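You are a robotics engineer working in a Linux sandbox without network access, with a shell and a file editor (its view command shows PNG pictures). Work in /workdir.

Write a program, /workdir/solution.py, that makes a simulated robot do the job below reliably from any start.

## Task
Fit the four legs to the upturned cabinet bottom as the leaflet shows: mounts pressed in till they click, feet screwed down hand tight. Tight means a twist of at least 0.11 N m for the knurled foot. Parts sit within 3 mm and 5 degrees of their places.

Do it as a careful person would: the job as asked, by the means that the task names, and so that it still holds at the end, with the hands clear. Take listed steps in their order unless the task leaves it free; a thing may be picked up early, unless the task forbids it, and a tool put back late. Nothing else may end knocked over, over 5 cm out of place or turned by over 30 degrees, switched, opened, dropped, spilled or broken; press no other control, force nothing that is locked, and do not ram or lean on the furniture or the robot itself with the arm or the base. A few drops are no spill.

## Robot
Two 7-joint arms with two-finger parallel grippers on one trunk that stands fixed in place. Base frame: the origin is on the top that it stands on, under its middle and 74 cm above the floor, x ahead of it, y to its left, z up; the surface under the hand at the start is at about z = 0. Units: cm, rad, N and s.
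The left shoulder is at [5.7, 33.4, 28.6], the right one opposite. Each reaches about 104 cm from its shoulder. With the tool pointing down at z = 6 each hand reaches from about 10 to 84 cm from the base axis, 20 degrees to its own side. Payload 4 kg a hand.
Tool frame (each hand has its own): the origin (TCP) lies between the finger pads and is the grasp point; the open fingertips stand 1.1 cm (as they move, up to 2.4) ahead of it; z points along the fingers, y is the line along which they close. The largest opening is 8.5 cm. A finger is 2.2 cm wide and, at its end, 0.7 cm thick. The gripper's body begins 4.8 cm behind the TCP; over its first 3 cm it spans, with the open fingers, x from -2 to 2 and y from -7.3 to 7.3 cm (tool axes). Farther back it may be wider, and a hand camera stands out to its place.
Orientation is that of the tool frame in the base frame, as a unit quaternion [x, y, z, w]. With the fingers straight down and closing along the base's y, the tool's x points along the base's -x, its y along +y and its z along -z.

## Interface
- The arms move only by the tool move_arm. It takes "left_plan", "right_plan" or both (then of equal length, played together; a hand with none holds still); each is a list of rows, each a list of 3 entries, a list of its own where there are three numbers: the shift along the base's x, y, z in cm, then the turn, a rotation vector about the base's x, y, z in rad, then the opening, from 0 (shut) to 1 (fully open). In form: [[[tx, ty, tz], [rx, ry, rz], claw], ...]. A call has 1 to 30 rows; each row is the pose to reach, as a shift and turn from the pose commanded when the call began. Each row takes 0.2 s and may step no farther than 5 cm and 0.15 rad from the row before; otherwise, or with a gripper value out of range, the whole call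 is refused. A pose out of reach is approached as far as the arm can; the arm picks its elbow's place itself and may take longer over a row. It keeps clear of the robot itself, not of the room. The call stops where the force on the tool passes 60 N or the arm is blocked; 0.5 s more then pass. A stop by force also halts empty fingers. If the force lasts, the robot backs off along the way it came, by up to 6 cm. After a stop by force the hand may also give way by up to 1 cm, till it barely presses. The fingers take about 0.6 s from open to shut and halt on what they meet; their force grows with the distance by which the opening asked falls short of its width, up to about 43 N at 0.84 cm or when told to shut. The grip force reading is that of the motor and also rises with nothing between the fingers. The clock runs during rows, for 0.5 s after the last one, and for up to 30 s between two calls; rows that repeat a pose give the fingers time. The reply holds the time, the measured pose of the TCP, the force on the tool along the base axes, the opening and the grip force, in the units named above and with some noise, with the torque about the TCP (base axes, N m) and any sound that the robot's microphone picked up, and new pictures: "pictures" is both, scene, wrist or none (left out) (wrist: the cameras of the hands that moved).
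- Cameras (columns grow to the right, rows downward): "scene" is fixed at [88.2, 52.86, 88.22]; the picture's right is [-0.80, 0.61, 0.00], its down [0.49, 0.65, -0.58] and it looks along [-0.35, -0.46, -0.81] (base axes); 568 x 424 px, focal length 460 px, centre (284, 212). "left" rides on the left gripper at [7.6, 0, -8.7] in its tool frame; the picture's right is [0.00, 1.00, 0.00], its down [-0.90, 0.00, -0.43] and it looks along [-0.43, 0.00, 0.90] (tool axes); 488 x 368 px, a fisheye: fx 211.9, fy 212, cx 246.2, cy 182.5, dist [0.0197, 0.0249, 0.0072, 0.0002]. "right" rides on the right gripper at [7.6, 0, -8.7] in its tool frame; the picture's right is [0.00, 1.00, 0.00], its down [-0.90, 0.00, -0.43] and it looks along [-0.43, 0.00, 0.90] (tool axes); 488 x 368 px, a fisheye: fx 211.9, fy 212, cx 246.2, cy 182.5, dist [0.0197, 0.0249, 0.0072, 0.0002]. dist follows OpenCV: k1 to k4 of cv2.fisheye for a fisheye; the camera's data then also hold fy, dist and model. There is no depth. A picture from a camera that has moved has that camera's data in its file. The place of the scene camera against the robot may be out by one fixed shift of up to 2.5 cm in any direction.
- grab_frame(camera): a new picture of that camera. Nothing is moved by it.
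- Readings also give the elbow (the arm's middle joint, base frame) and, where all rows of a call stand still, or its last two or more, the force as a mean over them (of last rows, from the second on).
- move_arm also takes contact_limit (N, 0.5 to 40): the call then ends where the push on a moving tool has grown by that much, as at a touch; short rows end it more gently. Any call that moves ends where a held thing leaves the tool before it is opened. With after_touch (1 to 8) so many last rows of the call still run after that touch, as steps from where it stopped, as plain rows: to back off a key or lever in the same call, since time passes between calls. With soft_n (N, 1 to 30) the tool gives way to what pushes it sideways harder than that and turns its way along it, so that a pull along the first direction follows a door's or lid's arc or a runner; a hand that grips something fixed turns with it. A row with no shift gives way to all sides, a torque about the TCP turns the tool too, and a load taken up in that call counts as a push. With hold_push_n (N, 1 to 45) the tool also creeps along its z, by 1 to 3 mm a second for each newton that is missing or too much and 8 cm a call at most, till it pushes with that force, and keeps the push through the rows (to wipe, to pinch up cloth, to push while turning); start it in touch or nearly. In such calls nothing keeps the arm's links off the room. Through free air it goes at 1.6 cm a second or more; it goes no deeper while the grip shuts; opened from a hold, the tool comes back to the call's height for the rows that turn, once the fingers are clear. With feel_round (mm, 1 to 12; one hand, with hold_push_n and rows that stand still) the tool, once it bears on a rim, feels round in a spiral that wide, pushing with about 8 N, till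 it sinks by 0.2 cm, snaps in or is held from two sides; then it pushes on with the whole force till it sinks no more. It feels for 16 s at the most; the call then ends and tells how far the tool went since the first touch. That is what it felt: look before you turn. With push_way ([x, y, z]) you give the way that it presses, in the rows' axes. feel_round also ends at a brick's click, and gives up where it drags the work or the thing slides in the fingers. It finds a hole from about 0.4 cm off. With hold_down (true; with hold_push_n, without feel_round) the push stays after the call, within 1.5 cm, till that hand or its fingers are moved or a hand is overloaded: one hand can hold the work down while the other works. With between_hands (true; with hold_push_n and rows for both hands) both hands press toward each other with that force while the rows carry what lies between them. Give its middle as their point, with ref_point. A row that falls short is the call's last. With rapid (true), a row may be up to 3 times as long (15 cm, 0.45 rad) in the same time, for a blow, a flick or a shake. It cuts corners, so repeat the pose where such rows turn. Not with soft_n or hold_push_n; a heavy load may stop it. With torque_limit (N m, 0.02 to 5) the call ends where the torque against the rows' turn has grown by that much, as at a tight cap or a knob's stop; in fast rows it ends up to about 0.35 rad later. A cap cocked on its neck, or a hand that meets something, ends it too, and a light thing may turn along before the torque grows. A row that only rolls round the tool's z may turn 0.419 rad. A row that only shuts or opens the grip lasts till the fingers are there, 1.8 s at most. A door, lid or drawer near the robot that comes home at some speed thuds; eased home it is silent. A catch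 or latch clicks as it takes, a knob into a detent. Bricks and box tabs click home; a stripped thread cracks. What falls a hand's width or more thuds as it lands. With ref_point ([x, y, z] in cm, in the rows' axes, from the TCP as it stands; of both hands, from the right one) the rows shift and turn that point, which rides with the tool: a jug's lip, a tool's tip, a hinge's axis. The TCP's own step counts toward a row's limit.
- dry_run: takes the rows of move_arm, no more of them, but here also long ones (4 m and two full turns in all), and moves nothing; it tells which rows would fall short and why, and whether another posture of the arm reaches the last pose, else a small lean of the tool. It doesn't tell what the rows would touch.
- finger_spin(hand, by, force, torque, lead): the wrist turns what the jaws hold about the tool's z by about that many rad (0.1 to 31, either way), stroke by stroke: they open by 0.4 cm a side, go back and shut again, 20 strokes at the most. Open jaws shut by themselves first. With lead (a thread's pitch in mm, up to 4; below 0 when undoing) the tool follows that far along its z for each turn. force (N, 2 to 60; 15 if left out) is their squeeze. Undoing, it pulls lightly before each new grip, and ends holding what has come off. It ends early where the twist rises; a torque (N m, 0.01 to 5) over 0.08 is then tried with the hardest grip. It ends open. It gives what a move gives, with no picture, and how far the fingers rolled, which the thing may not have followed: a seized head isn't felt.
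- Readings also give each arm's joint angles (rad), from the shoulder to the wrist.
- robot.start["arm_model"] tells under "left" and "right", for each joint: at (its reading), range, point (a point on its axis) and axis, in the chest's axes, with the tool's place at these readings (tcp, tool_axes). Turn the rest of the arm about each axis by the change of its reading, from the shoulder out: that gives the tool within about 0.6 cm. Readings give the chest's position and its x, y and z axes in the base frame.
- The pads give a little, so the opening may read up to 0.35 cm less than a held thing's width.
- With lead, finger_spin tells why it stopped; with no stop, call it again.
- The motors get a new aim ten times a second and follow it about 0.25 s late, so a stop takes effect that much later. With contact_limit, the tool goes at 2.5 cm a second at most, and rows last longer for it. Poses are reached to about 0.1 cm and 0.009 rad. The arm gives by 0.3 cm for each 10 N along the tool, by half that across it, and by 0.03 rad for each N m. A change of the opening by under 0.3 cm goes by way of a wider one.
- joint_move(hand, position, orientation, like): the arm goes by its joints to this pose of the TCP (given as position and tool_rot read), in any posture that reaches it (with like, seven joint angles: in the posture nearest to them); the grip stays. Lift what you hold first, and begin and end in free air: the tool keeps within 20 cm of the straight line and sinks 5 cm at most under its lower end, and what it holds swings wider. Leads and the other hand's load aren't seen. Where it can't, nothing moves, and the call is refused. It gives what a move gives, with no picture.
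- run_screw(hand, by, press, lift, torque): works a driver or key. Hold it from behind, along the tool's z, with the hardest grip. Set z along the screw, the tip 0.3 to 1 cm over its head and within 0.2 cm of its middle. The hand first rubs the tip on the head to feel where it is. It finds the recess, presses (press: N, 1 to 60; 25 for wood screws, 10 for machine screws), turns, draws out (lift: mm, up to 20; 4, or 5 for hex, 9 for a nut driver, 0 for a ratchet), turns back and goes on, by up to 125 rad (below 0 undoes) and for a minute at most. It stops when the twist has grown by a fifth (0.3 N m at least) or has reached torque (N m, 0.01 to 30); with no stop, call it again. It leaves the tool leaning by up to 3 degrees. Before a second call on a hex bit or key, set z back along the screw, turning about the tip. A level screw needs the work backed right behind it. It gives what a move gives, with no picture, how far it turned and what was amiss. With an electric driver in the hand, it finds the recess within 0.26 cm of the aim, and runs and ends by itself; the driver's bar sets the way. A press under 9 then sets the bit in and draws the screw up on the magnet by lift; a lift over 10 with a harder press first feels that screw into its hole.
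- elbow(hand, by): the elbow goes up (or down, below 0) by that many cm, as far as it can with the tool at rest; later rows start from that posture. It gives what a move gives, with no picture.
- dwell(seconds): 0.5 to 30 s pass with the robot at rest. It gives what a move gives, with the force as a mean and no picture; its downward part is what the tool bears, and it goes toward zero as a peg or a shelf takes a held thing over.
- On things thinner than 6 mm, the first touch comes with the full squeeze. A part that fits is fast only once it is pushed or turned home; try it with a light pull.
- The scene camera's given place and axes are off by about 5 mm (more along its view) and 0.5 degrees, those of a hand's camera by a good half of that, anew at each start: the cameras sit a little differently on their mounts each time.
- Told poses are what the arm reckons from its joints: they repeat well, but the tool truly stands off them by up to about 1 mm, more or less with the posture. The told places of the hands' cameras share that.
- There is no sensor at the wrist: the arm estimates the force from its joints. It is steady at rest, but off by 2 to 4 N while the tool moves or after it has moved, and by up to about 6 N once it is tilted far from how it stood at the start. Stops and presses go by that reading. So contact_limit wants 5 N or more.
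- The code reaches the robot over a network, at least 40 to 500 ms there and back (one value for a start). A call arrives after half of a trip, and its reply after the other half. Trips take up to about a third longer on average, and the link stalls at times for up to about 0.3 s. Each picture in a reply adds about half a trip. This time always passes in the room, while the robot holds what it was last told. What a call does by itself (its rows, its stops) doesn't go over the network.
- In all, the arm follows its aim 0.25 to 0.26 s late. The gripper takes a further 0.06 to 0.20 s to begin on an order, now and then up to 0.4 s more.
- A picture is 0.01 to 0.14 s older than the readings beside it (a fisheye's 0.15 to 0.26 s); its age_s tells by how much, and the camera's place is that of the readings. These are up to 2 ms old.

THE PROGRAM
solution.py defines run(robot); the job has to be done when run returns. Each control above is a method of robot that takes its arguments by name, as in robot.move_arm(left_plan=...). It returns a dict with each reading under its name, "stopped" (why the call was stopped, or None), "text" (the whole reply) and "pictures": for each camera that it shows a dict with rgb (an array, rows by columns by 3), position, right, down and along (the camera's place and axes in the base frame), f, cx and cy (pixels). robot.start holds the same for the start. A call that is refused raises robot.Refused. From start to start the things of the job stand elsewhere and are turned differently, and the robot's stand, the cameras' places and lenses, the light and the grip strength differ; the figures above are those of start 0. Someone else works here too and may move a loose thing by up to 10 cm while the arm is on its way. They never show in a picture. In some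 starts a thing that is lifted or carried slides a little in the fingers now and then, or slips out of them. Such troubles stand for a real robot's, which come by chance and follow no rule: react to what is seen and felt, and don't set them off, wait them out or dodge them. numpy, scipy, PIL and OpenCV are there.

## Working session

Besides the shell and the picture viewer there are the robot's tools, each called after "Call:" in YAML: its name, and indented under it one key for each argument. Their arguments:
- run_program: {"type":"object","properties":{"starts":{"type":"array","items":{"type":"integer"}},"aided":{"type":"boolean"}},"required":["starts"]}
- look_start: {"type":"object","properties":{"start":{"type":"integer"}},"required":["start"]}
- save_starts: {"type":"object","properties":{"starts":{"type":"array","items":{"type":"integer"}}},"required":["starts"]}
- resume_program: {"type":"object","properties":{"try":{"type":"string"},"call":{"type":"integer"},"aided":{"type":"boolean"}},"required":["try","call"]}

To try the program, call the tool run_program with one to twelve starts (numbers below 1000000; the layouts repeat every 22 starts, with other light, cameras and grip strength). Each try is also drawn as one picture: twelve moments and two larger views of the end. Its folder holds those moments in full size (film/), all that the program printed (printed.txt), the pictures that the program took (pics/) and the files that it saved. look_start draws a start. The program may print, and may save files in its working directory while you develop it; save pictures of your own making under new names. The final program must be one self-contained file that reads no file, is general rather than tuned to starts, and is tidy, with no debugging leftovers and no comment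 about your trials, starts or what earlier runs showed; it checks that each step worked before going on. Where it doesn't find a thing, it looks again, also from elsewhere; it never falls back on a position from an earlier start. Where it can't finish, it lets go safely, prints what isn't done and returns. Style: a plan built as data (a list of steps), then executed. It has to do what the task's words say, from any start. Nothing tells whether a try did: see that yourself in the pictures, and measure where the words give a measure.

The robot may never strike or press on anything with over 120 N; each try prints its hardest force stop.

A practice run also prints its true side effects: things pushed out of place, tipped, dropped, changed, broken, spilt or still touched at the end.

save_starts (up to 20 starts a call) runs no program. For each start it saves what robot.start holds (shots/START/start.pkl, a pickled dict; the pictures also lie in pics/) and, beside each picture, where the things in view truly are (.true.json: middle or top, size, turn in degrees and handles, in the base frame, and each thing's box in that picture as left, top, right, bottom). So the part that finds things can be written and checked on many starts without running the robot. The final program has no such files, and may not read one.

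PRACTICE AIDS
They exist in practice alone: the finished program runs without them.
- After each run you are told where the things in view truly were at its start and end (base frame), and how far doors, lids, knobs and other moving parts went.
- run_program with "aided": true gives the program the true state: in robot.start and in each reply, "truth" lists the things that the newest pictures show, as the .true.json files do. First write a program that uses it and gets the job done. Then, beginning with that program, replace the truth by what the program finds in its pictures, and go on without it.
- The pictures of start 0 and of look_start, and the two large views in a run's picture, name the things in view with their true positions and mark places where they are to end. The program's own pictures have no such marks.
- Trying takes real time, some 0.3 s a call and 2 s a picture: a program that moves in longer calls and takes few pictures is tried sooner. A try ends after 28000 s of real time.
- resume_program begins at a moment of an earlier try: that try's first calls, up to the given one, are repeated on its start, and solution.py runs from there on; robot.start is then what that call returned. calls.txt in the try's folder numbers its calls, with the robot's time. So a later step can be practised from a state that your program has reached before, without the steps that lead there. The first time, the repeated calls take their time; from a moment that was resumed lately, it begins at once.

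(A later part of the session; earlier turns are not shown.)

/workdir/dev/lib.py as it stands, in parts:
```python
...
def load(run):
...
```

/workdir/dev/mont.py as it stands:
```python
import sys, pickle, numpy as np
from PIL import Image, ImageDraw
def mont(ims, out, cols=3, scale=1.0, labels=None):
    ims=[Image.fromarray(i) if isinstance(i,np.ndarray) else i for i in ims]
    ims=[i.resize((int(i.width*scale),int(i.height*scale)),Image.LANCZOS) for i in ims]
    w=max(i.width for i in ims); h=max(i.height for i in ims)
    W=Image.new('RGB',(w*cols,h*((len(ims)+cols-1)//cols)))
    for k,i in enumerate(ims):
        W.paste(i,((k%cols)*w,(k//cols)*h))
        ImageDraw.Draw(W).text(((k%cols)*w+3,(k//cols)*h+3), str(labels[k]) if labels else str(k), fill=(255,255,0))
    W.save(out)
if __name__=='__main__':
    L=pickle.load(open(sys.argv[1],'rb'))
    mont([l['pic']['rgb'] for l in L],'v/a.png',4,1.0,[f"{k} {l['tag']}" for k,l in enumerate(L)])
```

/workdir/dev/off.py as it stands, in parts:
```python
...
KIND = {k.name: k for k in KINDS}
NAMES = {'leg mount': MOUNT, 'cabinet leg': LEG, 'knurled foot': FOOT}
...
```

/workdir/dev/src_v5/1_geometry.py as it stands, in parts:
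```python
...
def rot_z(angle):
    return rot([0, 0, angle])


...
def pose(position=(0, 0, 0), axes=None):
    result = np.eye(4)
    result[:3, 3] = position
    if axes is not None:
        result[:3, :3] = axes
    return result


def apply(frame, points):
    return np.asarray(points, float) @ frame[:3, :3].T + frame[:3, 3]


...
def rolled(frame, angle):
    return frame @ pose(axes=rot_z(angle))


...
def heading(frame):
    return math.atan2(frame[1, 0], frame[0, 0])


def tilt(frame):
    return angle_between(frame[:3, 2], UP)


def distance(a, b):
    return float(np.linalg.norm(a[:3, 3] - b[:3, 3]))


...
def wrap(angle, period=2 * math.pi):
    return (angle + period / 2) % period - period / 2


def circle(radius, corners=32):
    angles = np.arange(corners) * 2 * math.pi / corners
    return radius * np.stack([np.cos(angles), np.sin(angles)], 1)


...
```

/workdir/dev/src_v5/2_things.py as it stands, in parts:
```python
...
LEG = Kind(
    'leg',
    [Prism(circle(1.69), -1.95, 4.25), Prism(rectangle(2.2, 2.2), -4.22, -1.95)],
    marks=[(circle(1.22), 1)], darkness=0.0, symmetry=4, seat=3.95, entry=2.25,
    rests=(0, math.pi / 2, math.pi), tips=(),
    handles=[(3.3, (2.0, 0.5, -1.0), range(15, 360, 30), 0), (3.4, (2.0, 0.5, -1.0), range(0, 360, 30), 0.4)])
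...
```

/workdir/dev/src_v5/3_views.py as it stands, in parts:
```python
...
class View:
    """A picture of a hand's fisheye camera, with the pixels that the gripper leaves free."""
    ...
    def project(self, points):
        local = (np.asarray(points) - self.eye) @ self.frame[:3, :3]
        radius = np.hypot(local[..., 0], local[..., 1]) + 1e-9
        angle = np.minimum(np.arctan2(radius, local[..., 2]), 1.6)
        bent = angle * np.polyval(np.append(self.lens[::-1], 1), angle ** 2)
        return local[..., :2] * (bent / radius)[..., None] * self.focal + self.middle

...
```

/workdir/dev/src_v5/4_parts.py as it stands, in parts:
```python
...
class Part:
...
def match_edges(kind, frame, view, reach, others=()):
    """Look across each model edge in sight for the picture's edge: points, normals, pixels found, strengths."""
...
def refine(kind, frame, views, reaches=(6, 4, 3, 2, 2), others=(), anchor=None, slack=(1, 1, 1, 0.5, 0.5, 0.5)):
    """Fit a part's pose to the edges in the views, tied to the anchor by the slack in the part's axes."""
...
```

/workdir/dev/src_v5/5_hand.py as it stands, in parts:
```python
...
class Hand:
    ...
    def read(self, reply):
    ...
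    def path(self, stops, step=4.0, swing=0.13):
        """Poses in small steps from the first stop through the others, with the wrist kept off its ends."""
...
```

```bash
cd /workdir; cat dev/off.py; cat > dev/v2.py <<'EOF'
exec(open('/workdir/dev/off.py').read())
run, idx = sys.argv[1], [int(a) for a in sys.argv[2:]]
L = pickle.load(open(run + '/views.pkl', 'rb')); ims = []
for i in idx:
    l = L[i]; pic = dict(l['pic']); pic['rgb'] = cv2.imdecode(pic['rgb'], -1)
    v = View(pic, l['tool'], round(l['width'], 1), l['mounting']); v.rgb = pic['rgb']
    k = KIND[l['load'][0]]; others = [Part(KIND[n], f) for n, f in l['parts']]
    fit = refine(k, v.tool @ l['load'][1], [v], others=others, slack=(0.3, 0.3, 0.3, 0.1, 0.1, 0.3))
    f = fit.frame
    c = np.round(v.project(f[:3,3])).astype(int); half, scale = 75, 3
    M = np.array([[scale, 0, (half - c[0]) * scale], [0, scale, (half - c[1]) * scale]], float)
    im = cv2.warpAffine(v.rgb, M, (2 * half * scale,) * 2, flags=cv2.INTER_CUBIC)
    w = np.clip(128 + 2.5 * v.warmth, 0, 255).astype(np.uint8)
    im2 = cv2.cvtColor(cv2.warpAffine(w, M, (2 * half * scale,) * 2), cv2.COLOR_GRAY2RGB)
    pts, n, found, s = match_edges(k, f, v, 2, others)
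    for p, g, w in zip(v.project(apply(f, pts)), found, s):
        P = lambda p: tuple(np.round((M[:, :2] @ p + M[:, 2]) * 4).astype(int))
        cv2.line(im2, P(p), P(p + (g - p) * 3), (255, 255, 0), 1, cv2.LINE_AA, 2)
        cv2.circle(im2, P(p), 7, (int(255 * (1 - w)), int(255 * w), 0), -1, cv2.LINE_AA, 2)
    print(i, fit.quality, len(s), s.mean())
    ims.append(np.vstack([im, im2]))
cv2.imwrite('/workdir/v/o.png', np.hstack(ims)[..., ::-1])
EOF
python dev/v2.py runs/028_start232 50 51 52
```

```text
import glob, pickle, sys, time, os
sys.path.insert(0, '/workdir/dev')
from mont import mont
for f in sorted(glob.glob('/workdir/src/[0-9]_*.py')):
    exec(compile(open(f).read(), f, 'exec'))
np.set_printoptions(precision=2, suppress=True, linewidth=170)
KIND = {k.name: k for k in KINDS}
NAMES = {'leg mount': MOUNT, 'cabinet leg': LEG, 'knurled foot': FOOT}
class Fake:
    class Refused(Exception): pass
    def __init__(s, n=0): s.start = pickle.load(open(f'/workdir/shots/{n}/start.pkl', 'rb'))
def views_of(run):
    out = []
    for i, l in enumerate(pickle.load(open(run + '/views.pkl', 'rb'))):
        pic = dict(l['pic']); pic['rgb'] = cv2.imdecode(pic['rgb'], -1)
        v = View(pic, l['tool'], round(l['width'], 1), l['mounting']); v.rgb = pic['rgb']; v.log = l; v.n = i; v.hand = l['hand']
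        out.append(v)
    last = {v.hand: v.log['mounting'] for v in out}
    for v in out: v.mount(last[v.hand])
    return out
def overlay(view, parts, centre, half=45, scale=4):
    c = np.round(view.project(centre)).astype(int)
    M = np.array([[scale, 0, (half - c[0]) * scale], [0, scale, (half - c[1]) * scale]], float)
    im = cv2.warpAffine(view.rgb, M, (2 * half * scale,) * 2, flags=cv2.INTER_CUBIC)
    im = (255 * (im / 255.0) ** 0.7).astype(np.uint8)
    for k, f in parts:
        e = eye_in(f, view)
        for rows, col in ((k.silhouette(e), (0, 255, 0)), (k.seen_marks(e), (255, 0, 0))):
            for p in view.project(apply(f, rows[:, 0])):
                cv2.circle(im, tuple(np.round((M[:, :2] @ p + M[:, 2]) * 4).astype(int)), 4, col, -1, cv2.LINE_AA, 2)
    return im
50 0.49128150773222234 69 0.72668874
51 0.4296181697833569 69 0.6790633
52 0.6139015366875996 68 0.74033844
```

View /workdir/v/o.png

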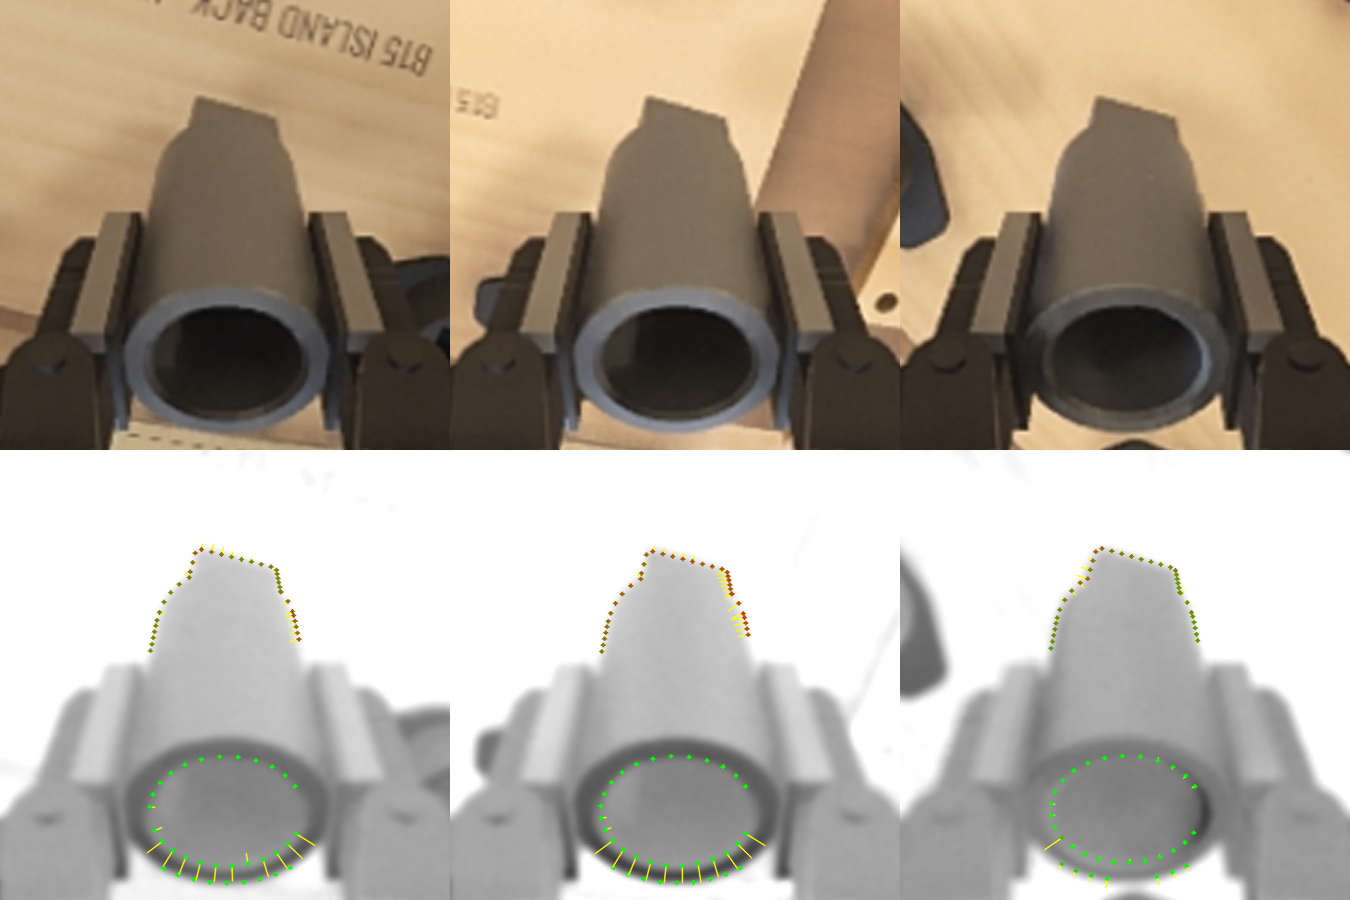

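```bash
cd /workdir; cat dev/t15.py; cat dev/t17.py; ls runs | sed 's/_.*//' | uniq -c | tail -12; du -sh runs/02[4-8]_* | tail -30
```

```text
exec(open('/workdir/dev/off.py').read())
rows = []
for run in sorted(glob.glob('runs/024_*')) + sorted(glob.glob('runs/020_*')):
    L = pickle.load(open(run + '/views.pkl', 'rb'))
    last = {l['hand']: l['mounting'] for l in L}
    for i, l in enumerate(L):
        if not l['load'] or l['load'][0] != 'leg': continue
        pic = dict(l['pic']); pic['rgb'] = cv2.imdecode(pic['rgb'], -1)
        v = View(pic, l['tool'], round(l['width'], 1), last[l['hand']])
        others = [Part(KIND[k], f) for k, f in l['parts']]
        T = [t for t in l['truth'] if t['name'] == 'cabinet leg']
        if not T: continue
        T = min(T, key=lambda t: np.linalg.norm(v.tool[:3, 3] - t['centre']))
        if T['tilt'] > 6 or np.linalg.norm(v.tool[:3, 3] - T['centre']) > 8: continue
        slack = (0.3, 0.3, 0.3, 0.1, 0.1, 0.3)
        start = v.tool @ l['load'][1]
        e0 = math.degrees(wrap(heading(start) - math.radians(T['yaw']), math.pi / 2))
        start = pose(T['centre'], start[:3, :3])
        fit = refine(LEG, start, [v], others=others, slack=slack)
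        fits = [refine(LEG, rolled(fit.frame, t), [v], (4, 3, 2, 2, 2), others, slack=slack) for t in np.radians([0, 22, 45, 67])]
        errs = [math.degrees(wrap(heading(f.frame) - math.radians(T['yaw']), math.pi / 2)) for f in fits]
        q = [f.quality for f in fits]
        pitch = math.degrees(math.asin(-(np.linalg.inv(v.tool) @ fit.frame)[0, 2]))
        rows.append((run[5:], i, pitch, e0, errs, q))
        if abs(errs[int(np.argmax(q))]) > 4 or abs(errs[0]) > 4 or abs(e0) > 5: print(run[5:], i, 'pitch %.0f start err %.0f' % (pitch, e0), np.round(errs), np.round(q, 2))
pickle.dump(rows, open('/tmp/rows.pkl', 'wb'))
import collections
print(len(rows), collections.Counter(round(r[2] / 8) * 8 for r in rows))
for p in (-16, -8, 0, 8, 16):
    R = [r for r in rows if abs(r[2] - p) < 4]
    gaps = [max([q for e, q in zip(r[4], r[5]) if abs(e) < 4] or [0]) - max([q for e, q in zip(r[4], r[5]) if abs(e) > 6] or [0]) for r in R]
    if R: print(p, len(R), np.percentile(gaps, [5, 25, 50]).round(3), 'rms first', np.sqrt(np.mean([r[4][0] ** 2 for r in R])).round(1), 'rms start', np.sqrt(np.mean([r[3] ** 2 for r in R])).round(1))
__name__ = 'x'
exec(open('/workdir/dev/t5.py').read())
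def one(l, last):
    pic = dict(l['pic']); pic['rgb'] = cv2.imdecode(pic['rgb'], -1)
    v = View(pic, l['tool'], round(l['width'], 1), last[l['hand']]); v.log = l; v.hand = l['hand']
    return v
def report(b, views, low, high):
    T = {}
    for v in views:
        for t in v.log['truth']:
            if t['name'] in NAMES and t['centre'][2] > -5: T[t['name'], tuple(np.round(np.array(t['centre']) / 1.0))] = t
    T = [t for t in T.values() if np.all((low < t['centre'][:2]) & (t['centre'][:2] < high))]
    out = []
    for t in T:
        if not any(p.kind is NAMES[t['name']] and np.linalg.norm(p.frame[:3, 3] - t['centre']) < 0.7 for p in b.parts()): out.append(('MISSING', t['name'], t['centre'], t['tilt']))
    for p in b.loose:
        if not any(p.kind is NAMES[t['name']] and np.linalg.norm(p.frame[:3, 3] - t['centre']) < 0.7 for t in T): out.append(('PHANTOM', p.kind.name, p.frame[:3, 3].round(1), round(math.degrees(tilt(p.frame))), round(p.quality, 2)))
        elif p.quality < SURE: out.append(('weak', p.kind.name, p.frame[:3, 3].round(1), round(p.quality, 2)))
    return out
for run in sys.argv[1:]:
    L = pickle.load(open(run + '/views.pkl', 'rb')); n = 0; last = {l['hand']: l['mounting'] for l in L}
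    for l in open(run + '/log.txt'):
        m = re.search(r'(STOCK|closer) views \((\d+), (\d+)\)', l)
        if not m: continue
        n += 1
        if n > int(os.environ.get('N', 10)): break
        i, j = int(m.group(2)), int(m.group(3)); views = [one(l, last) for l in L[i:j + 1]]
        job, b = bench_of(run, j); b.loose = []
        t = time.time()
        low, high = b.board[:2, 3] + BENCH_CORNERS
        if m.group(1) == 'STOCK': b.leaflet = find_leaflet(views, b.board)[0]; leaflet = b.leaflet
        else:
            b.leaflet = leaflet
            c = np.mean([(v.tool[:3, 3] + v.tool[:3, 2] * v.tool[2, 3])[:2] for v in views], 0) - [0.75, 2.5 * (1 if views[0].hand == 'left' else -1)]
            low, high = np.maximum(c - 9, low), np.minimum(c + 9, high)
        spots = job.take_stock(views, low, high, thorough=m.group(1) != 'STOCK')
        spots.sort(key=lambda spot: b.scenery_gap(spot) < 3)
        print(run[5:], m.group(1), i, j, 't %.0f' % (time.time() - t), 'found', len(b.loose), 'spots', len(spots), [s[:2].round().tolist() for s in spots[:4]], report(b, views, low, high), flush=True)
     12 016
      1 017
      1 019
     10 020
      1 021
      1 022
      1 023
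     12 024
      1 025
      1 026
      1 027
     12 028
69M	runs/024_start22
137M	runs/024_start225
49M	runs/024_start227
47M	runs/024_start228
39M	runs/024_start229
48M	runs/024_start230
75M	runs/024_start232
81M	runs/024_start233
47M	runs/024_start234
237M	runs/024_start237
236M	runs/024_start239
45M	runs/024_start240
5.3M	runs/025_start237
13M	runs/026_start6
15M	runs/027_start6
80M	runs/028_start11
31M	runs/028_start112
62M	runs/028_start22
53M	runs/028_start225
59M	runs/028_start229
110M	runs/028_start232
73M	runs/028_start233
45M	runs/028_start237
68M	runs/028_start239
48M	runs/028_start301
295M	runs/028_start302
51M	runs/028_start303
```

```bash
cd /workdir; cat > dev/t18.py <<'EOF'
# collect held views
exec(open('/workdir/dev/off.py').read())
out = []
N = {'mount': 'leg mount', 'leg': 'cabinet leg', 'foot': 'knurled foot'}
for run in sorted(glob.glob('runs/02[048]_*')):
    L = pickle.load(open(run + '/views.pkl', 'rb'))
    last = {l['hand']: l['mounting'] for l in L}; n = 0
    for i, l in enumerate(L):
        if not l['load']: continue
        T = [t for t in l['truth'] if t['name'] == N[l['load'][0]]]
        if not T: continue
        T = min(T, key=lambda t: np.linalg.norm(l['tool'][:3, 3] - t['centre']))
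        if np.linalg.norm(l['tool'][:3, 3] - T['centre']) > 8: continue
        out.append(dict(l, run=run[5:], i=i, T=T, truth=None, mounting=last[l['hand']]))
    del L
pickle.dump(out, open('dev/held.pkl', 'wb'))
import collections; print(collections.Counter(o['load'][0] for o in out))
EOF
OMP_NUM_THREADS=1 timeout 500 python dev/t18.py
cat > dev/t19.py <<'EOF'
exec(open('/workdir/dev/off.py').read())
H = [h for h in pickle.load(open('dev/held.pkl', 'rb')) if h['load'][0] == 'leg' and h['T']['tilt'] < 6]
slack = (0.3, 0.3, 0.3, 0.1, 0.1, 0.3)
res = {}
for h in H:
    pic = dict(h['pic']); pic['rgb'] = cv2.imdecode(pic['rgb'], -1)
    v = View(pic, h['tool'], round(h['width'], 1), h['mounting']); T = h['T']
    others = [Part(KIND[k], f) for k, f in h['parts']]
    start = v.tool @ h['load'][1]
    start = pose(T['centre'], start[:3, :3]); start = rolled(start, -wrap(heading(start) - math.radians(T['yaw']), math.pi / 2))
    for d in (0, 0.15, 0.3, 0.5):
        LEG.darkness = d
        f = refine(LEG, start, [v], others=others, slack=slack)
        alt = [refine(LEG, rolled(f.frame, t), [v], (4, 3, 2, 2, 2), others, slack=slack) for t in np.radians([22, 45, 67])]
        ey = lambda f: math.degrees(wrap(heading(f.frame) - math.radians(T['yaw']), math.pi / 2))
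        wrong = max([a.quality for a in alt if abs(ey(a)) > 6] or [0])
        e = (f.frame[:3, 3] - T['centre']) @ v.tool[:3, :3]
        res.setdefault(d, []).append([f.quality, ey(f), *e, f.quality - wrong, math.degrees(tilt(f.frame)) - T['tilt']])
for d, r in res.items():
    r = np.array(r)
    print(d, len(r), 'q pct', np.percentile(r[:, 0], [0, 2, 10, 50]).round(2), 'yaw rms %.2f p95 %.1f max %.1f' % (np.sqrt((r[:, 1] ** 2).mean()), np.percentile(np.abs(r[:, 1]), 95), np.abs(r[:, 1]).max()),
          'pos mean', r[:, 2:5].mean(0).round(3), 'sd', r[:, 2:5].std(0).round(3), 'gap pct', np.percentile(r[:, 5], [0, 2, 10, 50]).round(2), 'tilt sd %.2f' % r[:, 6].std())
EOF
OMP_NUM_THREADS=1 timeout 560 python dev/t19.py
```

```text
Counter({'leg': 312, 'mount': 283, 'foot': 238})
0 307 q pct [0.12 0.42 0.53 0.65] yaw rms 1.26 p95 2.7 max 4.7 pos mean [-0.03  0.03 -0.  ] sd [0.08 0.08 0.1 ] gap pct [-0.09 -0.01  0.01  0.12] tilt sd 1.41
0.15 307 q pct [0.15 0.56 0.64 0.75] yaw rms 0.84 p95 1.7 max 4.1 pos mean [-0.02  0.02  0.  ] sd [0.08 0.08 0.1 ] gap pct [-0.09 -0.    0.06  0.16] tilt sd 1.36
0.3 307 q pct [0.2  0.56 0.71 0.79] yaw rms 0.84 p95 1.5 max 6.6 pos mean [-0.03  0.02  0.  ] sd [0.07 0.08 0.1 ] gap pct [-0.13  0.01  0.08  0.17] tilt sd 1.36
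0.5 307 q pct [0.17 0.54 0.69 0.79] yaw rms 1.07 p95 1.9 max 8.5 pos mean [-0.03  0.02  0.01] sd [0.08 0.08 0.11] gap pct [-0.07 -0.01  0.07  0.16] tilt sd 1.13
```

```bash
cd /workdir; cat > dev/t20.py <<'EOF'
exec(open('/workdir/dev/off.py').read())
res = {}; rng = np.random.default_rng(0)
for run in sorted(glob.glob('runs/02[48]_*')):
    if os.path.getsize(run + '/views.pkl') > 6e7: continue
    L = pickle.load(open(run + '/views.pkl', 'rb')); last = {l['hand']: l['mounting'] for l in L}
    for i in rng.permutation(len(L))[:22]:
        l = L[i]
        legs = [t for t in l['truth'] if t['name'] == 'cabinet leg' and t['tilt'] < 2 and np.linalg.norm(l['tool'][:3, 3] - t['centre']) > 5.5]
        feet = [t for t in l['truth'] if t['name'] == 'knurled foot']
        legs = [t for t in legs if not any(np.linalg.norm(np.subtract(f['centre'], t['centre'])[:2]) < 2 for f in feet)]
        if not legs: continue
        pic = dict(l['pic']); pic['rgb'] = cv2.imdecode(pic['rgb'], -1)
        v = View(pic, l['tool'], round(l['width'], 1), last[l['hand']])
        allp = [Part(NAMES[t['name']], pose(t['centre'], rot_z(math.radians(t['yaw'])))) for t in l['truth'] if t['name'] in NAMES and t['tilt'] < 2]
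        for t in legs:
            if np.linalg.norm(v.eye - t['centre']) > 32: continue
            f0 = pose(t['centre'], rot_z(math.radians(t['yaw'])))
            others = [p for p in allp if distance(p.frame, f0) > 0.1]
            for d in (0, 0.1, 0.2, 0.3):
                LEG.darkness = d
                f = refine(LEG, f0, [v], others=others, slack=(1, 1, 0.02, 0.003, 0.003, 0.1))
                if f.quality == 0: continue
                res.setdefault((t['centre'][2] > 7, d), []).append([f.quality, *(f.frame[:2, 3] - t['centre'][:2])])
    del L
for k, r in sorted(res.items()):
    r = np.array(r); e = np.hypot(r[:, 1], r[:, 2])
    print(k, len(r), 'q pct', np.percentile(r[:, 0], [0, 2, 10, 50]).round(2), 'err pct', np.percentile(e, [50, 90, 98, 100]).round(3))
EOF
OMP_NUM_THREADS=1 timeout 560 python dev/t20.py
```

```text
(False, 0) 129 q pct [0.41 0.52 0.62 0.79] err pct [0.11 0.2  0.29 0.36]
(False, 0.1) 129 q pct [0.48 0.54 0.65 0.81] err pct [0.11 0.2  0.29 0.36]
(False, 0.2) 129 q pct [0.48 0.52 0.65 0.8 ] err pct [0.11 0.2  0.28 0.34]
(False, 0.3) 129 q pct [0.45 0.49 0.64 0.79] err pct [0.11 0.2  0.28 0.34]
(True, 0) 99 q pct [0.4  0.49 0.6  0.76] err pct [0.12 0.24 0.34 0.46]
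(True, 0.1) 100 q pct [0.41 0.49 0.62 0.79] err pct [0.12 0.24 0.33 0.48]
(True, 0.2) 100 q pct [0.41 0.48 0.61 0.8 ] err pct [0.12 0.24 0.34 0.49]
(True, 0.3) 100 q pct [0.42 0.47 0.61 0.8 ] err pct [0.12 0.26 0.34 0.52]
```

```bash
cd /workdir; for k in mount leg; do echo base $k; grep -hE "base q [0-9.]+ $k" runs/02[048]_*/log.txt | awk '{print $6}' | sort -n | head -12 | tr '\n' ' '; echo; done; for k in leg foot; do echo inplace $k;  grep -hE "INPLACE True.* $k " runs/02[048]_*/log.txt | awk '{print $6}' | sort -n | head -12 | tr '\n' ' '; echo; done; for k in mount leg foot; do echo load $k; grep -hE "load moved.* $k " runs/02[048]_*/log.txt | sed 's/.* q //' | awk '{print $1}' | sort -n | head -12 | tr '\n' ' '; echo; done; grep -h "INPLACE False" runs/02[048]_*/log.txt | head; grep -hE "no longer where|not where" runs/02[048]_*/log.txt | cut -c1-120
```

```text
base mount
0.88 0.89 0.89 0.89 0.89 0.89 0.90 0.90 0.90 0.90 0.90 0.90 
base leg
0.63 0.64 0.66 0.67 0.67 0.68 0.69 0.69 0.69 0.70 0.70 0.70 
inplace leg
0.60 0.66 0.71 0.72 0.73 0.73 0.73 0.74 0.74 0.74 0.74 0.74 
inplace foot
0.14 0.15 0.15 0.15 0.16 0.16 0.16 0.16 0.16 0.16 0.16 0.16 
load mount
0.71 0.72 0.72 0.73 0.75 0.76 0.76 0.77 0.77 0.77 0.78 0.78 
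load leg
0.05 0.05 0.06 0.07 0.08 0.08 0.09 0.10 0.14 0.14 0.45 0.46 
load foot
0.11 0.52 0.58 0.59 0.63 0.64 0.65 0.66 0.66 0.66 0.67 0.67 
 220.6 #125 TROUBLE the mount is no longer where it was q 0.04 v31
 940.3 #415 TROUBLE the foot is no longer where it was q 0.07 v78
 702.7 #331 TROUBLE the foot is no longer where it was q 0.07 v75
2330.5 #887 TROUBLE the foot is no longer where it was q 0.40 v177
2525.1 #958 TROUBLE the foot is no longer where it was q 0.34 v199
 556.7 #289 TROUBLE the leg is not where it was q 0.18 v59
1180.4 #479 TROUBLE the foot is no longer where it was q 0.01 v71
1020.0 #456 TROUBLE the foot is no longer where it was q 0.01 v69
```

```bash
cd /workdir; sed -n '/359.5 #209/,$p' runs/028_start112/log.txt | cut -c1-300 | head -50; echo; grep -B12 -A3 NOCARRY runs/028_start22/log.txt | cut -c1-300
```

```text
 359.5 #209 PICK left 2 via stand leg [28.48 31.9   1.49] yaw -100.0 tilt 90.5 | err [ 0.08  0.1  -0.11] yaw -0.0 tilt 0.5
 364.2 #212      move_arm {'contact_limit': 10} [26.83, 32.21, 2.96] F [4.0, -0.6, 0.7] Mz 0.09 op 4.88 []
 368.1 #214      move_arm {'contact_limit': 20} [26.82, 32.2, 6.96] F [2.1, 0.0, -4.6] Mz 0.01 op 3.33 []
 368.1 #214   picked lean 11 turn 3.0 op 3.33 load [ 1.96 -0.    0.94] pitch 102 q [0.143, 0.414, 0.171, 2.409, -0.155, 0.531, 0.34]
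 368.1 #214 PUT_DOWN
 368.1 #215   CARRY leg [[28.5, 31.8, 3.9], [28.5, 31.8, 7.7], [54.8, 31.8, 7.7], [53.1, -9.9, 7.8], [53.1, -9.9, 6.8]]
 378.9 #218   v46 load moved 0.21 [-0. -0. -4.] op 3.33 q 0.90 leg [53.2  -9.68  8.58] yaw 179.7 tilt 90.0 | err [0.1  0.12 0.08] yaw -2.3 tilt 1.0
 383.1 #220      move_arm {'contact_limit': 7} [53.09, -8.41, 5.68] F [2.4, 2.5, 1.7] Mz 0.1 op 3.33 []
 387.0 #224     dry ['left : row 1, 2 (row 1: joint 6 at its end ; short by 2.2 cm and 0.0 rad; another posture of the arm reaches the last pose)'] q [0.778, 1.07, -0.082, 0.7, 0.216, 1.525, 0.723]
 387.0 #225     dry ['left : row 1, 2 (row 1: joint 6 at its end ; short by 2.2 cm and 0.0 rad; another posture of the arm reaches the last pose)'] q [0.778, 1.07, -0.082, 0.7, 0.216, 1.525, 0.723]
 387.0 #226     dry ['left : row 1, 2, 7, 8 (row 1: joint 6 at its end ; short by 2.2 cm and 0.0 rad; another posture of the arm reaches the last pose)'] q [0.778, 1.07, -0.082, 0.7, 0.216, 1.525, 0.723]
 387.0 #227     dry ['left : row 1, 2 (row 1: joint 6 at its end ; short by 2.2 cm and 0.0 rad; another posture of the arm reaches the last pose)'] q [0.778, 1.07, -0.082, 0.7, 0.216, 1.525, 0.723]
 387.0 #227 TROUBLE the left hand has no clear way q 0.90 v46
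 387.0 #227 RECOVER
 390.1 #228      move_arm {'contact_limit': 20} [52.97, -10.43, 17.3] F [1.3, 0.9, -2.7] Mz 0.16 op 5.0 []
 390.1 #228 SURVEY
 390.1 #229     dry ['left : row 1, 2 (row 1: joint 4, 6 at its end ; short by 4.2 cm and 0.0 rad; another posture of the arm reaches the last pose)'] q [0.796, 1.075, -0.08, 0.531, 0.215, 1.688, 0.742]
 390.1 #230     dry ['left : row 1, 2 (row 1: joint 4, 6 at its end ; short by 4.2 cm and 0.0 rad; another posture of the arm reaches the last pose)'] q [0.796, 1.075, -0.08, 0.531, 0.215, 1.688, 0.742]
 390.1 #231     dry ['left : row 1, 2, 7, 8 (row 1: joint 4, 6 at its end ; short by 4.2 cm and 0.0 rad; another posture of the arm reaches the last pose)'] q [0.796, 1.075, -0.08, 0.531, 0.215, 1.688, 0.742]
 390.1 #232     dry ['left : row 1, 2 (row 1: joint 4, 6 at its end ; short by 4.2 cm and 0.0 rad; another posture of the arm reaches the last pose)'] q [0.796, 1.075, -0.08, 0.531, 0.215, 1.688, 0.742]
 390.1 #232 TROUBLE the left hand has no clear way q 0.90 v46
 390.1 #232 RECOVER
 390.1 #232 SURVEY
 390.1 #233     dry ['left : row 1, 2 (row 1: joint 4, 6 at its end ; short by 4.2 cm and 0.0 rad; another posture of the arm reaches the last pose)'] q [0.796, 1.075, -0.08, 0.531, 0.215, 1.688, 0.742]
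 390.1 #234     dry ['left : row 1, 2 (row 1: joint 4, 6 at its end ; short by 4.2 cm and 0.0 rad; another posture of the arm reaches the last pose)'] q [0.796, 1.075, -0.08, 0.531, 0.215, 1.688, 0.742]
 390.1 #235     dry ['left : row 1, 2, 7, 8 (row 1: joint 4, 6 at its end ; short by 4.2 cm and 0.0 rad; another posture of the arm reaches the last pose)'] q [0.796, 1.075, -0.08, 0.531, 0.215, 1.688, 0.742]
 390.1 #236     dry ['left : row 1, 2 (row 1: joint 4, 6 at its end ; short by 4.2 cm and 0.0 rad; another posture of the arm reaches the last pose)'] q [0.796, 1.075, -0.08, 0.531, 0.215, 1.688, 0.742]
 390.1 #236 TROUBLE the left hand has no clear way q 0.90 v46
 390.1 #236 RECOVER
 390.1 #236 SURVEY
 390.1 #237     dry ['left : row 1, 2 (row 1: joint 4, 6 at its end ; short by 4.2 cm and 0.0 rad; another posture of the arm reaches the last pose)'] q [0.796, 1.075, -0.08, 0.531, 0.215, 1.688, 0.742]
 390.1 #238     dry ['left : row 1, 2 (row 1: joint 4, 6 at its end ; short by 4.2 cm and 0.0 rad; another posture of the arm reaches the last pose)'] q [0.796, 1.075, -0.08, 0.531, 0.215, 1.688, 0.742]
 390.1 #239     dry ['left : row 1, 2, 7, 8 (row 1: joint 4, 6 at its end ; short by 4.2 cm and 0.0 rad; another posture of the arm reaches the last pose)'] q [0.796, 1.075, -0.08, 0.531, 0.215, 1.688, 0.742]
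 390.1 #240     dry ['left : row 1, 2 (row 1: joint 4, 6 at its end ; short by 4.2 cm and 0.0 rad; another posture of the arm reaches the last pose)'] q [0.796, 1.075, -0.08, 0.531, 0.215, 1.688, 0.742]
 390.1 #240 TROUBLE the left hand has no clear way q 0.90 v46
 390.1 #240 RECOVER
 390.1 #240 SURVEY
 390.1 #241     dry ['left : row 1, 2 (row 1: joint 4, 6 at its end ; short by 4.2 cm and 0.0 rad; another posture of the arm reaches the last pose)'] q [0.796, 1.075, -0.08, 0.531, 0.215, 1.688, 0.742]
 390.1 #242     dry ['left : row 1, 2 (row 1: joint 4, 6 at its end ; short by 4.2 cm and 0.0 rad; another posture of the arm reaches the last pose)'] q [0.796, 1.075, -0.08, 0.531, 0.215, 1.688, 0.742]
 390.1 #243     dry ['left : row 1, 2, 7, 8 (row 1: joint 4, 6 at its end ; short by 4.2 cm and 0.0 rad; another posture of the arm reaches the last pose)'] q [0.796, 1.075, -0.08, 0.531, 0.215, 1.688, 0.742]
 390.1 #244     dry ['left : row 1, 2 (row 1: joint 4, 6 at its end ; short by 4.2 cm and 0.0 rad; another posture of the arm reaches the last pose)'] q [0.796, 1.075, -0.08, 0.531, 0.215, 1.688, 0.742]
 390.1 #244 TROUBLE the left hand has no clear way q 0.90 v46
 390.1 #244 RECOVER
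 390.1 #244 SURVEY
 390.1 #245     dry ['left : row 1, 2 (row 1: joint 4, 6 at its end ; short by 4.2 cm and 0.0 rad; another posture of the arm reaches the last pose)'] q [0.796, 1.075, -0.08, 0.531, 0.215, 1.688, 0.742]
 390.1 #246     dry ['left : row 1, 2 (row 1: joint 4, 6 at its end ; short by 4.2 cm and 0.0 rad; another posture of the arm reaches the last pose)'] q [0.796, 1.075, -0.08, 0.531, 0.215, 1.688, 0.742]
 390.1 #247     dry ['left : row 1, 2, 7, 8 (row 1: joint 4, 6 at its end ; short by 4.2 cm and 0.0 rad; another posture of the arm reaches the last pose)'] q [0.796, 1.075, -0.08, 0.531, 0.215, 1.688, 0.742]
 390.1 #248     dry ['left : row 1, 2 (row 1: joint 4, 6 at its end ; short by 4.2 cm and 0.0 rad; another posture of the arm reaches the last pose)'] q [0.796, 1.075, -0.08, 0.531, 0.215, 1.688, 0.742]
 390.1 #248 TROUBLE the left hand has no clear way q 0.90 v46
 390.1 #248 RECOVER

 301.9 #151   CARRY mount [[69.8, -33.4, 4.9], [69.8, -33.4, 5.7], [49.8, 3.1, 5.7]]
 309.0 #153   v35 load moved 0.39 [ 0.  2. -0.] op 4.03 q 0.87 mount [49.76  3.09  7.27] yaw -90.6 tilt 1.9 | err [-0.04 -0.01  0.07] yaw -0.6 tilt 0.9
 309.0 #153   CARRY mount [[49.8, 3.1, 5.2], [37.3, 14.3, 5.2], [37.3, 14.3, 5.1]]
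 313.6 #155   v36 load moved 0.05 [-0.  0. -0.] op 4.03 q 0.81 mount [37.25 14.3   7.28] yaw -90.4 tilt 2.0 | err [-0.05 -0.    0.08] yaw -0.4 tilt 1.0
 313.6 #155   v36 base q 0.81 (array([43.76, 14.22,  2.62]), 90.0)
 322.4 #160      move_arm {'contact_limit': 8} [43.79, 14.28, 6.28] F [-1.2, -0.5, 2.0] Mz -0.05 op 4.03 ['heard: snap', "stopped in row 10 (right hand): the force on the tool changed by as much as was asked; the commanded pose now lies on the row's line, as far along as the tool got"]
 322.4 #160   PRESSED mount proud 0.19 True
 338.8 #167 PICK left 0 direct leg [68.64 23.75  5.05] yaw 91.9 tilt 0.3 | err [ 0.04  0.05 -0.15] yaw -0.1 tilt 0.3
 344.5 #170      move_arm {'contact_limit': 10} [68.77, 23.85, 8.36] F [-0.4, -0.7, 2.0] Mz 0.12 op 4.91 []
 349.0 #172      move_arm {'contact_limit': 20} [68.8, 23.89, 12.4] F [-0.4, 0.5, 0.0] Mz -0.19 op 3.28 []
 349.0 #172   picked lean 8 turn 4.0 op 3.28 load [ 0.28 -0.    3.33] pitch 8 q [0.244, 1.025, 0.443, 0.831, -0.475, 1.454, -0.723]
 349.0 #173     dry ['left : row 8, 9, 10, 11, 12, 13, 14, 15, 16, 17 (row 8: joint 7 at its end ; short by 0.4 cm and 0.541 rad; another posture of the arm reaches the las'] q [0.244, 1.025, 0.443, 0.831, -0.475, 1.454, -0.723]
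 349.0 #173 NOCARRY left [0.244, 1.025, 0.443, 0.831, -0.475, 1.454, -0.723]
 349.0 #173 PUT_DOWN
 349.0 #174   CARRY leg [[68.7, 23.8, 4.8], [68.7, 23.8, 6.6], [52.9, 23.8, 6.6], [53.0, -4.9, 6.6]]
 357.5 #176   v38 load moved 0.21 [0. 1. 0.] op 3.28 q 0.64 leg [52.95 -4.7  10.88] yaw -14.7 tilt 0.6 | err [-0.05 -0.   -0.02] yaw 0.3 tilt 0.6
```

```bash
cd /workdir; python - <<'EOF'
import pickle, numpy as np
s = pickle.load(open('shots/0/start.pkl','rb'))
for h in ('left','right'):
    m = s['arm_model'][h]
    for k in m: print(h, k, np.round(m[k],3).tolist())
EOF
grep -h "dry \[" runs/028_*/log.txt | sed 's/.*(row [0-9]*: //; s/;.*//' | sort | uniq -c | sort -rn | head -20
```

```text
left at [-0.705, 0.457, -1.211, 1.539, 0.43, 1.442, 2.614]
left range [[-3.054, 3.054], [-2.199, 2.199], [-3.054, 3.054], [0.035, 2.531], [-3.054, 3.054], [-2.042, 2.042], [-3.054, 3.054]]
left point [[6.0, 33.0, -12.83], [5.65, 33.41, 0.0], [12.31, 39.91, 18.88], [19.12, 45.42, 38.02], [36.73, 34.51, 35.65], [45.81, 29.21, 34.31], [45.84, 29.18, 17.57]]
left axis [[0.0, 0.0, -1.0], [-0.648, 0.762, 0.0], [0.336, 0.286, 0.897], [0.411, 0.812, -0.413], [0.858, -0.499, -0.126], [0.503, 0.864, 0.0], [0.002, -0.001, -1.0]]
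     39 joint 6, 7 at its end 
     28 joint 4, 6 at its end 
      6 joint 7 at its end 
      4 joint 6 at its end Traceback (most recent call last):
  File "<stdin>", line 5, in <module>
    return _wrapfunc(a, 'round', decimals=decimals, out=out)
    return _wrapit(obj, method, *args, **kwds)
    result = getattr(arr, method)(*args, **kwds)
numpy._core._exceptions._UFuncOutputCastingError: Cannot cast ufunc 'multiply' output from dtype('float64') to dtype('bool') with casting rule 'same_kind'
```

View /workdir/start0/pics/000_scene.png

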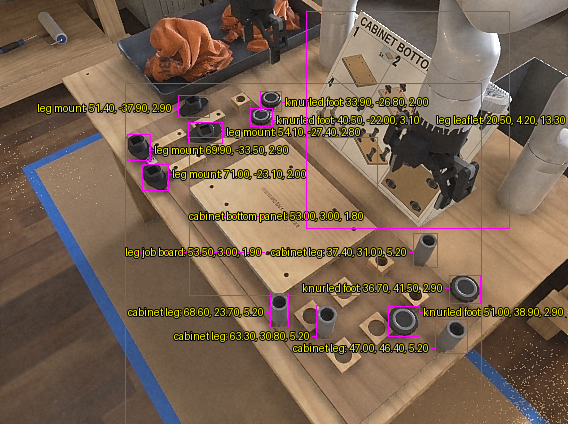

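```bash
cd /workdir; for d in runs/02[048]_*; do grep -B3 -H "slipped out" $d/log.txt | grep -E "stopped|slipped" | sed 's/ \+/ /g' | cut -c1-230; done | head -60
```

```text
runs/020_start11/log.txt- 283.0 #174 move_arm {} [64.53, 25.71, 18.54] F [0.6, -1.2, 0.8] Mz -0.01 op 0.0 ['stopped in row 7 (left hand): the held thing left the tool; the commanded pose is now the measured one']
runs/020_start11/log.txt: 283.0 #174 TROUBLE the leg slipped out of the left hand q 0.82 v35
runs/020_start11/log.txt- 505.4 #301 move_arm {} [52.2, 13.52, 18.56] F [-1.4, -4.7, -0.3] Mz 0.03 op 0.0 ['heard: thud', 'stopped in row 13 (left hand): the held thing left the tool; the commanded pose is now the measured one']
runs/020_start11/log.txt: 505.4 #301 TROUBLE the leg slipped out of the left hand q 0.79 v65
runs/020_start11/log.txt- 984.0 #502 move_arm {'contact_limit': 20} [34.23, 30.42, 8.26] F [-0.3, -0.2, 0.4] Mz 0.07 op 0.0 ['stopped in row 10 (left hand): the held thing left the tool; the commanded pose is now the measured one'
runs/020_start11/log.txt: 984.0 #502 TROUBLE the foot slipped out of the left hand q 0.88 v112
runs/020_start112/log.txt- 208.2 #131 move_arm {} [49.3, -15.37, 15.36] F [-0.2, 0.9, 0.9] Mz 0.11 op 0.0 ['stopped in row 10 (right hand): the held thing left the tool; the commanded pose is now the measured one']
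runs/020_start112/log.txt: 208.2 #131 TROUBLE the mount slipped out of the right hand q 0.92 v31
runs/020_start112/log.txt- 419.5 #260 move_arm {} [61.94, 21.77, 18.49] F [1.0, -3.3, -1.1] Mz -0.06 op 0.0 ['heard: thud', 'stopped in row 9 (left hand): the held thing left the tool; the commanded pose is now the measured one']
runs/020_start112/log.txt: 419.5 #260 TROUBLE the leg slipped out of the left hand q 0.88 v59
runs/024_start22/log.txt- 296.3 #152 move_arm {} [55.88, -7.94, 15.3] F [-1.7, 1.0, 0.1] Mz 0.02 op 0.0 ['heard: thud', 'stopped in row 12 (right hand): the held thing left the tool; the commanded pose is now the measured one']
runs/024_start22/log.txt: 296.3 #152 TROUBLE the mount slipped out of the right hand q 0.85 v34
runs/024_start225/log.txt- 529.3 #259 move_arm {} [51.81, -20.06, 17.33] F [0.4, 2.6, -0.2] Mz 0.01 op 0.0 ['heard: thud', 'stopped in row 17 (right hand): the held thing left the tool; the commanded pose is now the measured one']
runs/024_start225/log.txt: 529.3 #259 TROUBLE the foot slipped out of the right hand q 0.88 v53
runs/024_start232/log.txt-1726.9 #697 move_arm {} [50.96, -0.47, 18.47] F [-1.2, -0.7, -2.2] Mz 0.09 op 0.0 ['stopped in row 17 (left hand): the held thing left the tool; the commanded pose is now the measured one']
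runs/024_start232/log.txt:1726.9 #697 TROUBLE the foot slipped out of the left hand q 0.94 v103
runs/024_start237/log.txt- 388.4 #234 move_arm {} [58.33, 14.86, 18.64] F [0.3, -0.2, -1.3] Mz -0.03 op 0.0 ['heard: thud, thud', 'stopped in row 7 (left hand): the held thing left the tool; the commanded pose is now the measured 
runs/024_start237/log.txt: 388.4 #234 TROUBLE the leg slipped out of the left hand q 0.84 v55
runs/024_start239/log.txt-1236.4 #508 move_arm {} [52.86, 23.15, 14.75] F [1.6, 0.4, -1.6] Mz 0.12 op 0.0 ['stopped in row 18 (left hand): the held thing left the tool; the commanded pose is now the measured one']
runs/024_start239/log.txt:1236.4 #508 TROUBLE the foot slipped out of the left hand q 0.77 v72
runs/028_start11/log.txt- 481.9 #267 move_arm {} [56.96, 33.84, 13.29] F [0.7, -1.1, -0.1] Mz 0.05 op 0.0 ['stopped in row 10 (left hand): the held thing left the tool; the commanded pose is now the measured one']
runs/028_start11/log.txt: 481.9 #267 TROUBLE the leg slipped out of the left hand q 0.79 v55
runs/028_start11/log.txt- 651.6 #356 move_arm {} [53.02, -9.83, 10.07] F [0.0, 0.2, -0.9] Mz -0.05 op 0.0 ['stopped in row 22 (right hand): the held thing left the tool; the commanded pose is now the measured one']
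runs/028_start11/log.txt: 651.6 #356 TROUBLE the foot slipped out of the right hand q 0.88 v77
runs/028_start11/log.txt-1331.1 #613 move_arm {} [34.38, -32.44, 10.96] F [2.0, -1.3, -3.3] Mz 0.05 op 0.0 ['stopped in row 7 (right hand): the held thing left the tool; the commanded pose is now the measured one']
runs/028_start11/log.txt:1331.1 #613 TROUBLE the foot slipped out of the right hand q 0.88 v107
runs/028_start229/log.txt- 445.9 #217 move_arm {} [50.99, 16.37, 13.23] F [1.4, 0.1, 0.2] Mz -0.01 op 0.0 ['stopped in row 15 (left hand): the held thing left the tool; the commanded pose is now the measured one']
runs/028_start229/log.txt: 445.9 #217 TROUBLE the leg slipped out of the left hand q 0.84 v45
runs/028_start233/log.txt-1143.0 #521 move_arm {} [46.82, -31.74, 11.94] F [-0.5, 2.7, 1.4] Mz -0.07 op 0.0 ['stopped in row 13 (right hand): the held thing left the tool; the commanded pose is now the measured one']
runs/028_start233/log.txt:1143.0 #521 TROUBLE the foot slipped out of the right hand q 0.84 v87
runs/028_start233/log.txt-1277.1 #587 move_arm {} [43.09, -32.88, 11.69] F [0.6, 2.1, -1.2] Mz 0.0 op 0.0 ['stopped in row 11 (right hand): the held thing left the tool; the commanded pose is now the measured one']
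runs/028_start233/log.txt:1277.1 #587 TROUBLE the foot slipped out of the right hand q 0.93 v105
runs/028_start239/log.txt-1014.2 #451 move_arm {} [52.3, -15.77, 9.86] F [-3.2, 2.0, -1.6] Mz -0.02 op 0.0 ['stopped in row 13 (right hand): the held thing left the tool; the commanded pose is now the measured one']
runs/028_start239/log.txt:1014.2 #451 TROUBLE the foot slipped out of the right hand q 0.85 v65
runs/028_start302/log.txt- 354.0 #214 move_arm {} [48.23, 35.36, 13.23] F [0.9, 2.7, -1.1] Mz -0.05 op 0.0 ['stopped in row 9 (left hand): the held thing left the tool; the commanded pose is now the measured one']
runs/028_start302/log.txt: 354.0 #214 TROUBLE the leg slipped out of the left hand q 0.74 v45
```

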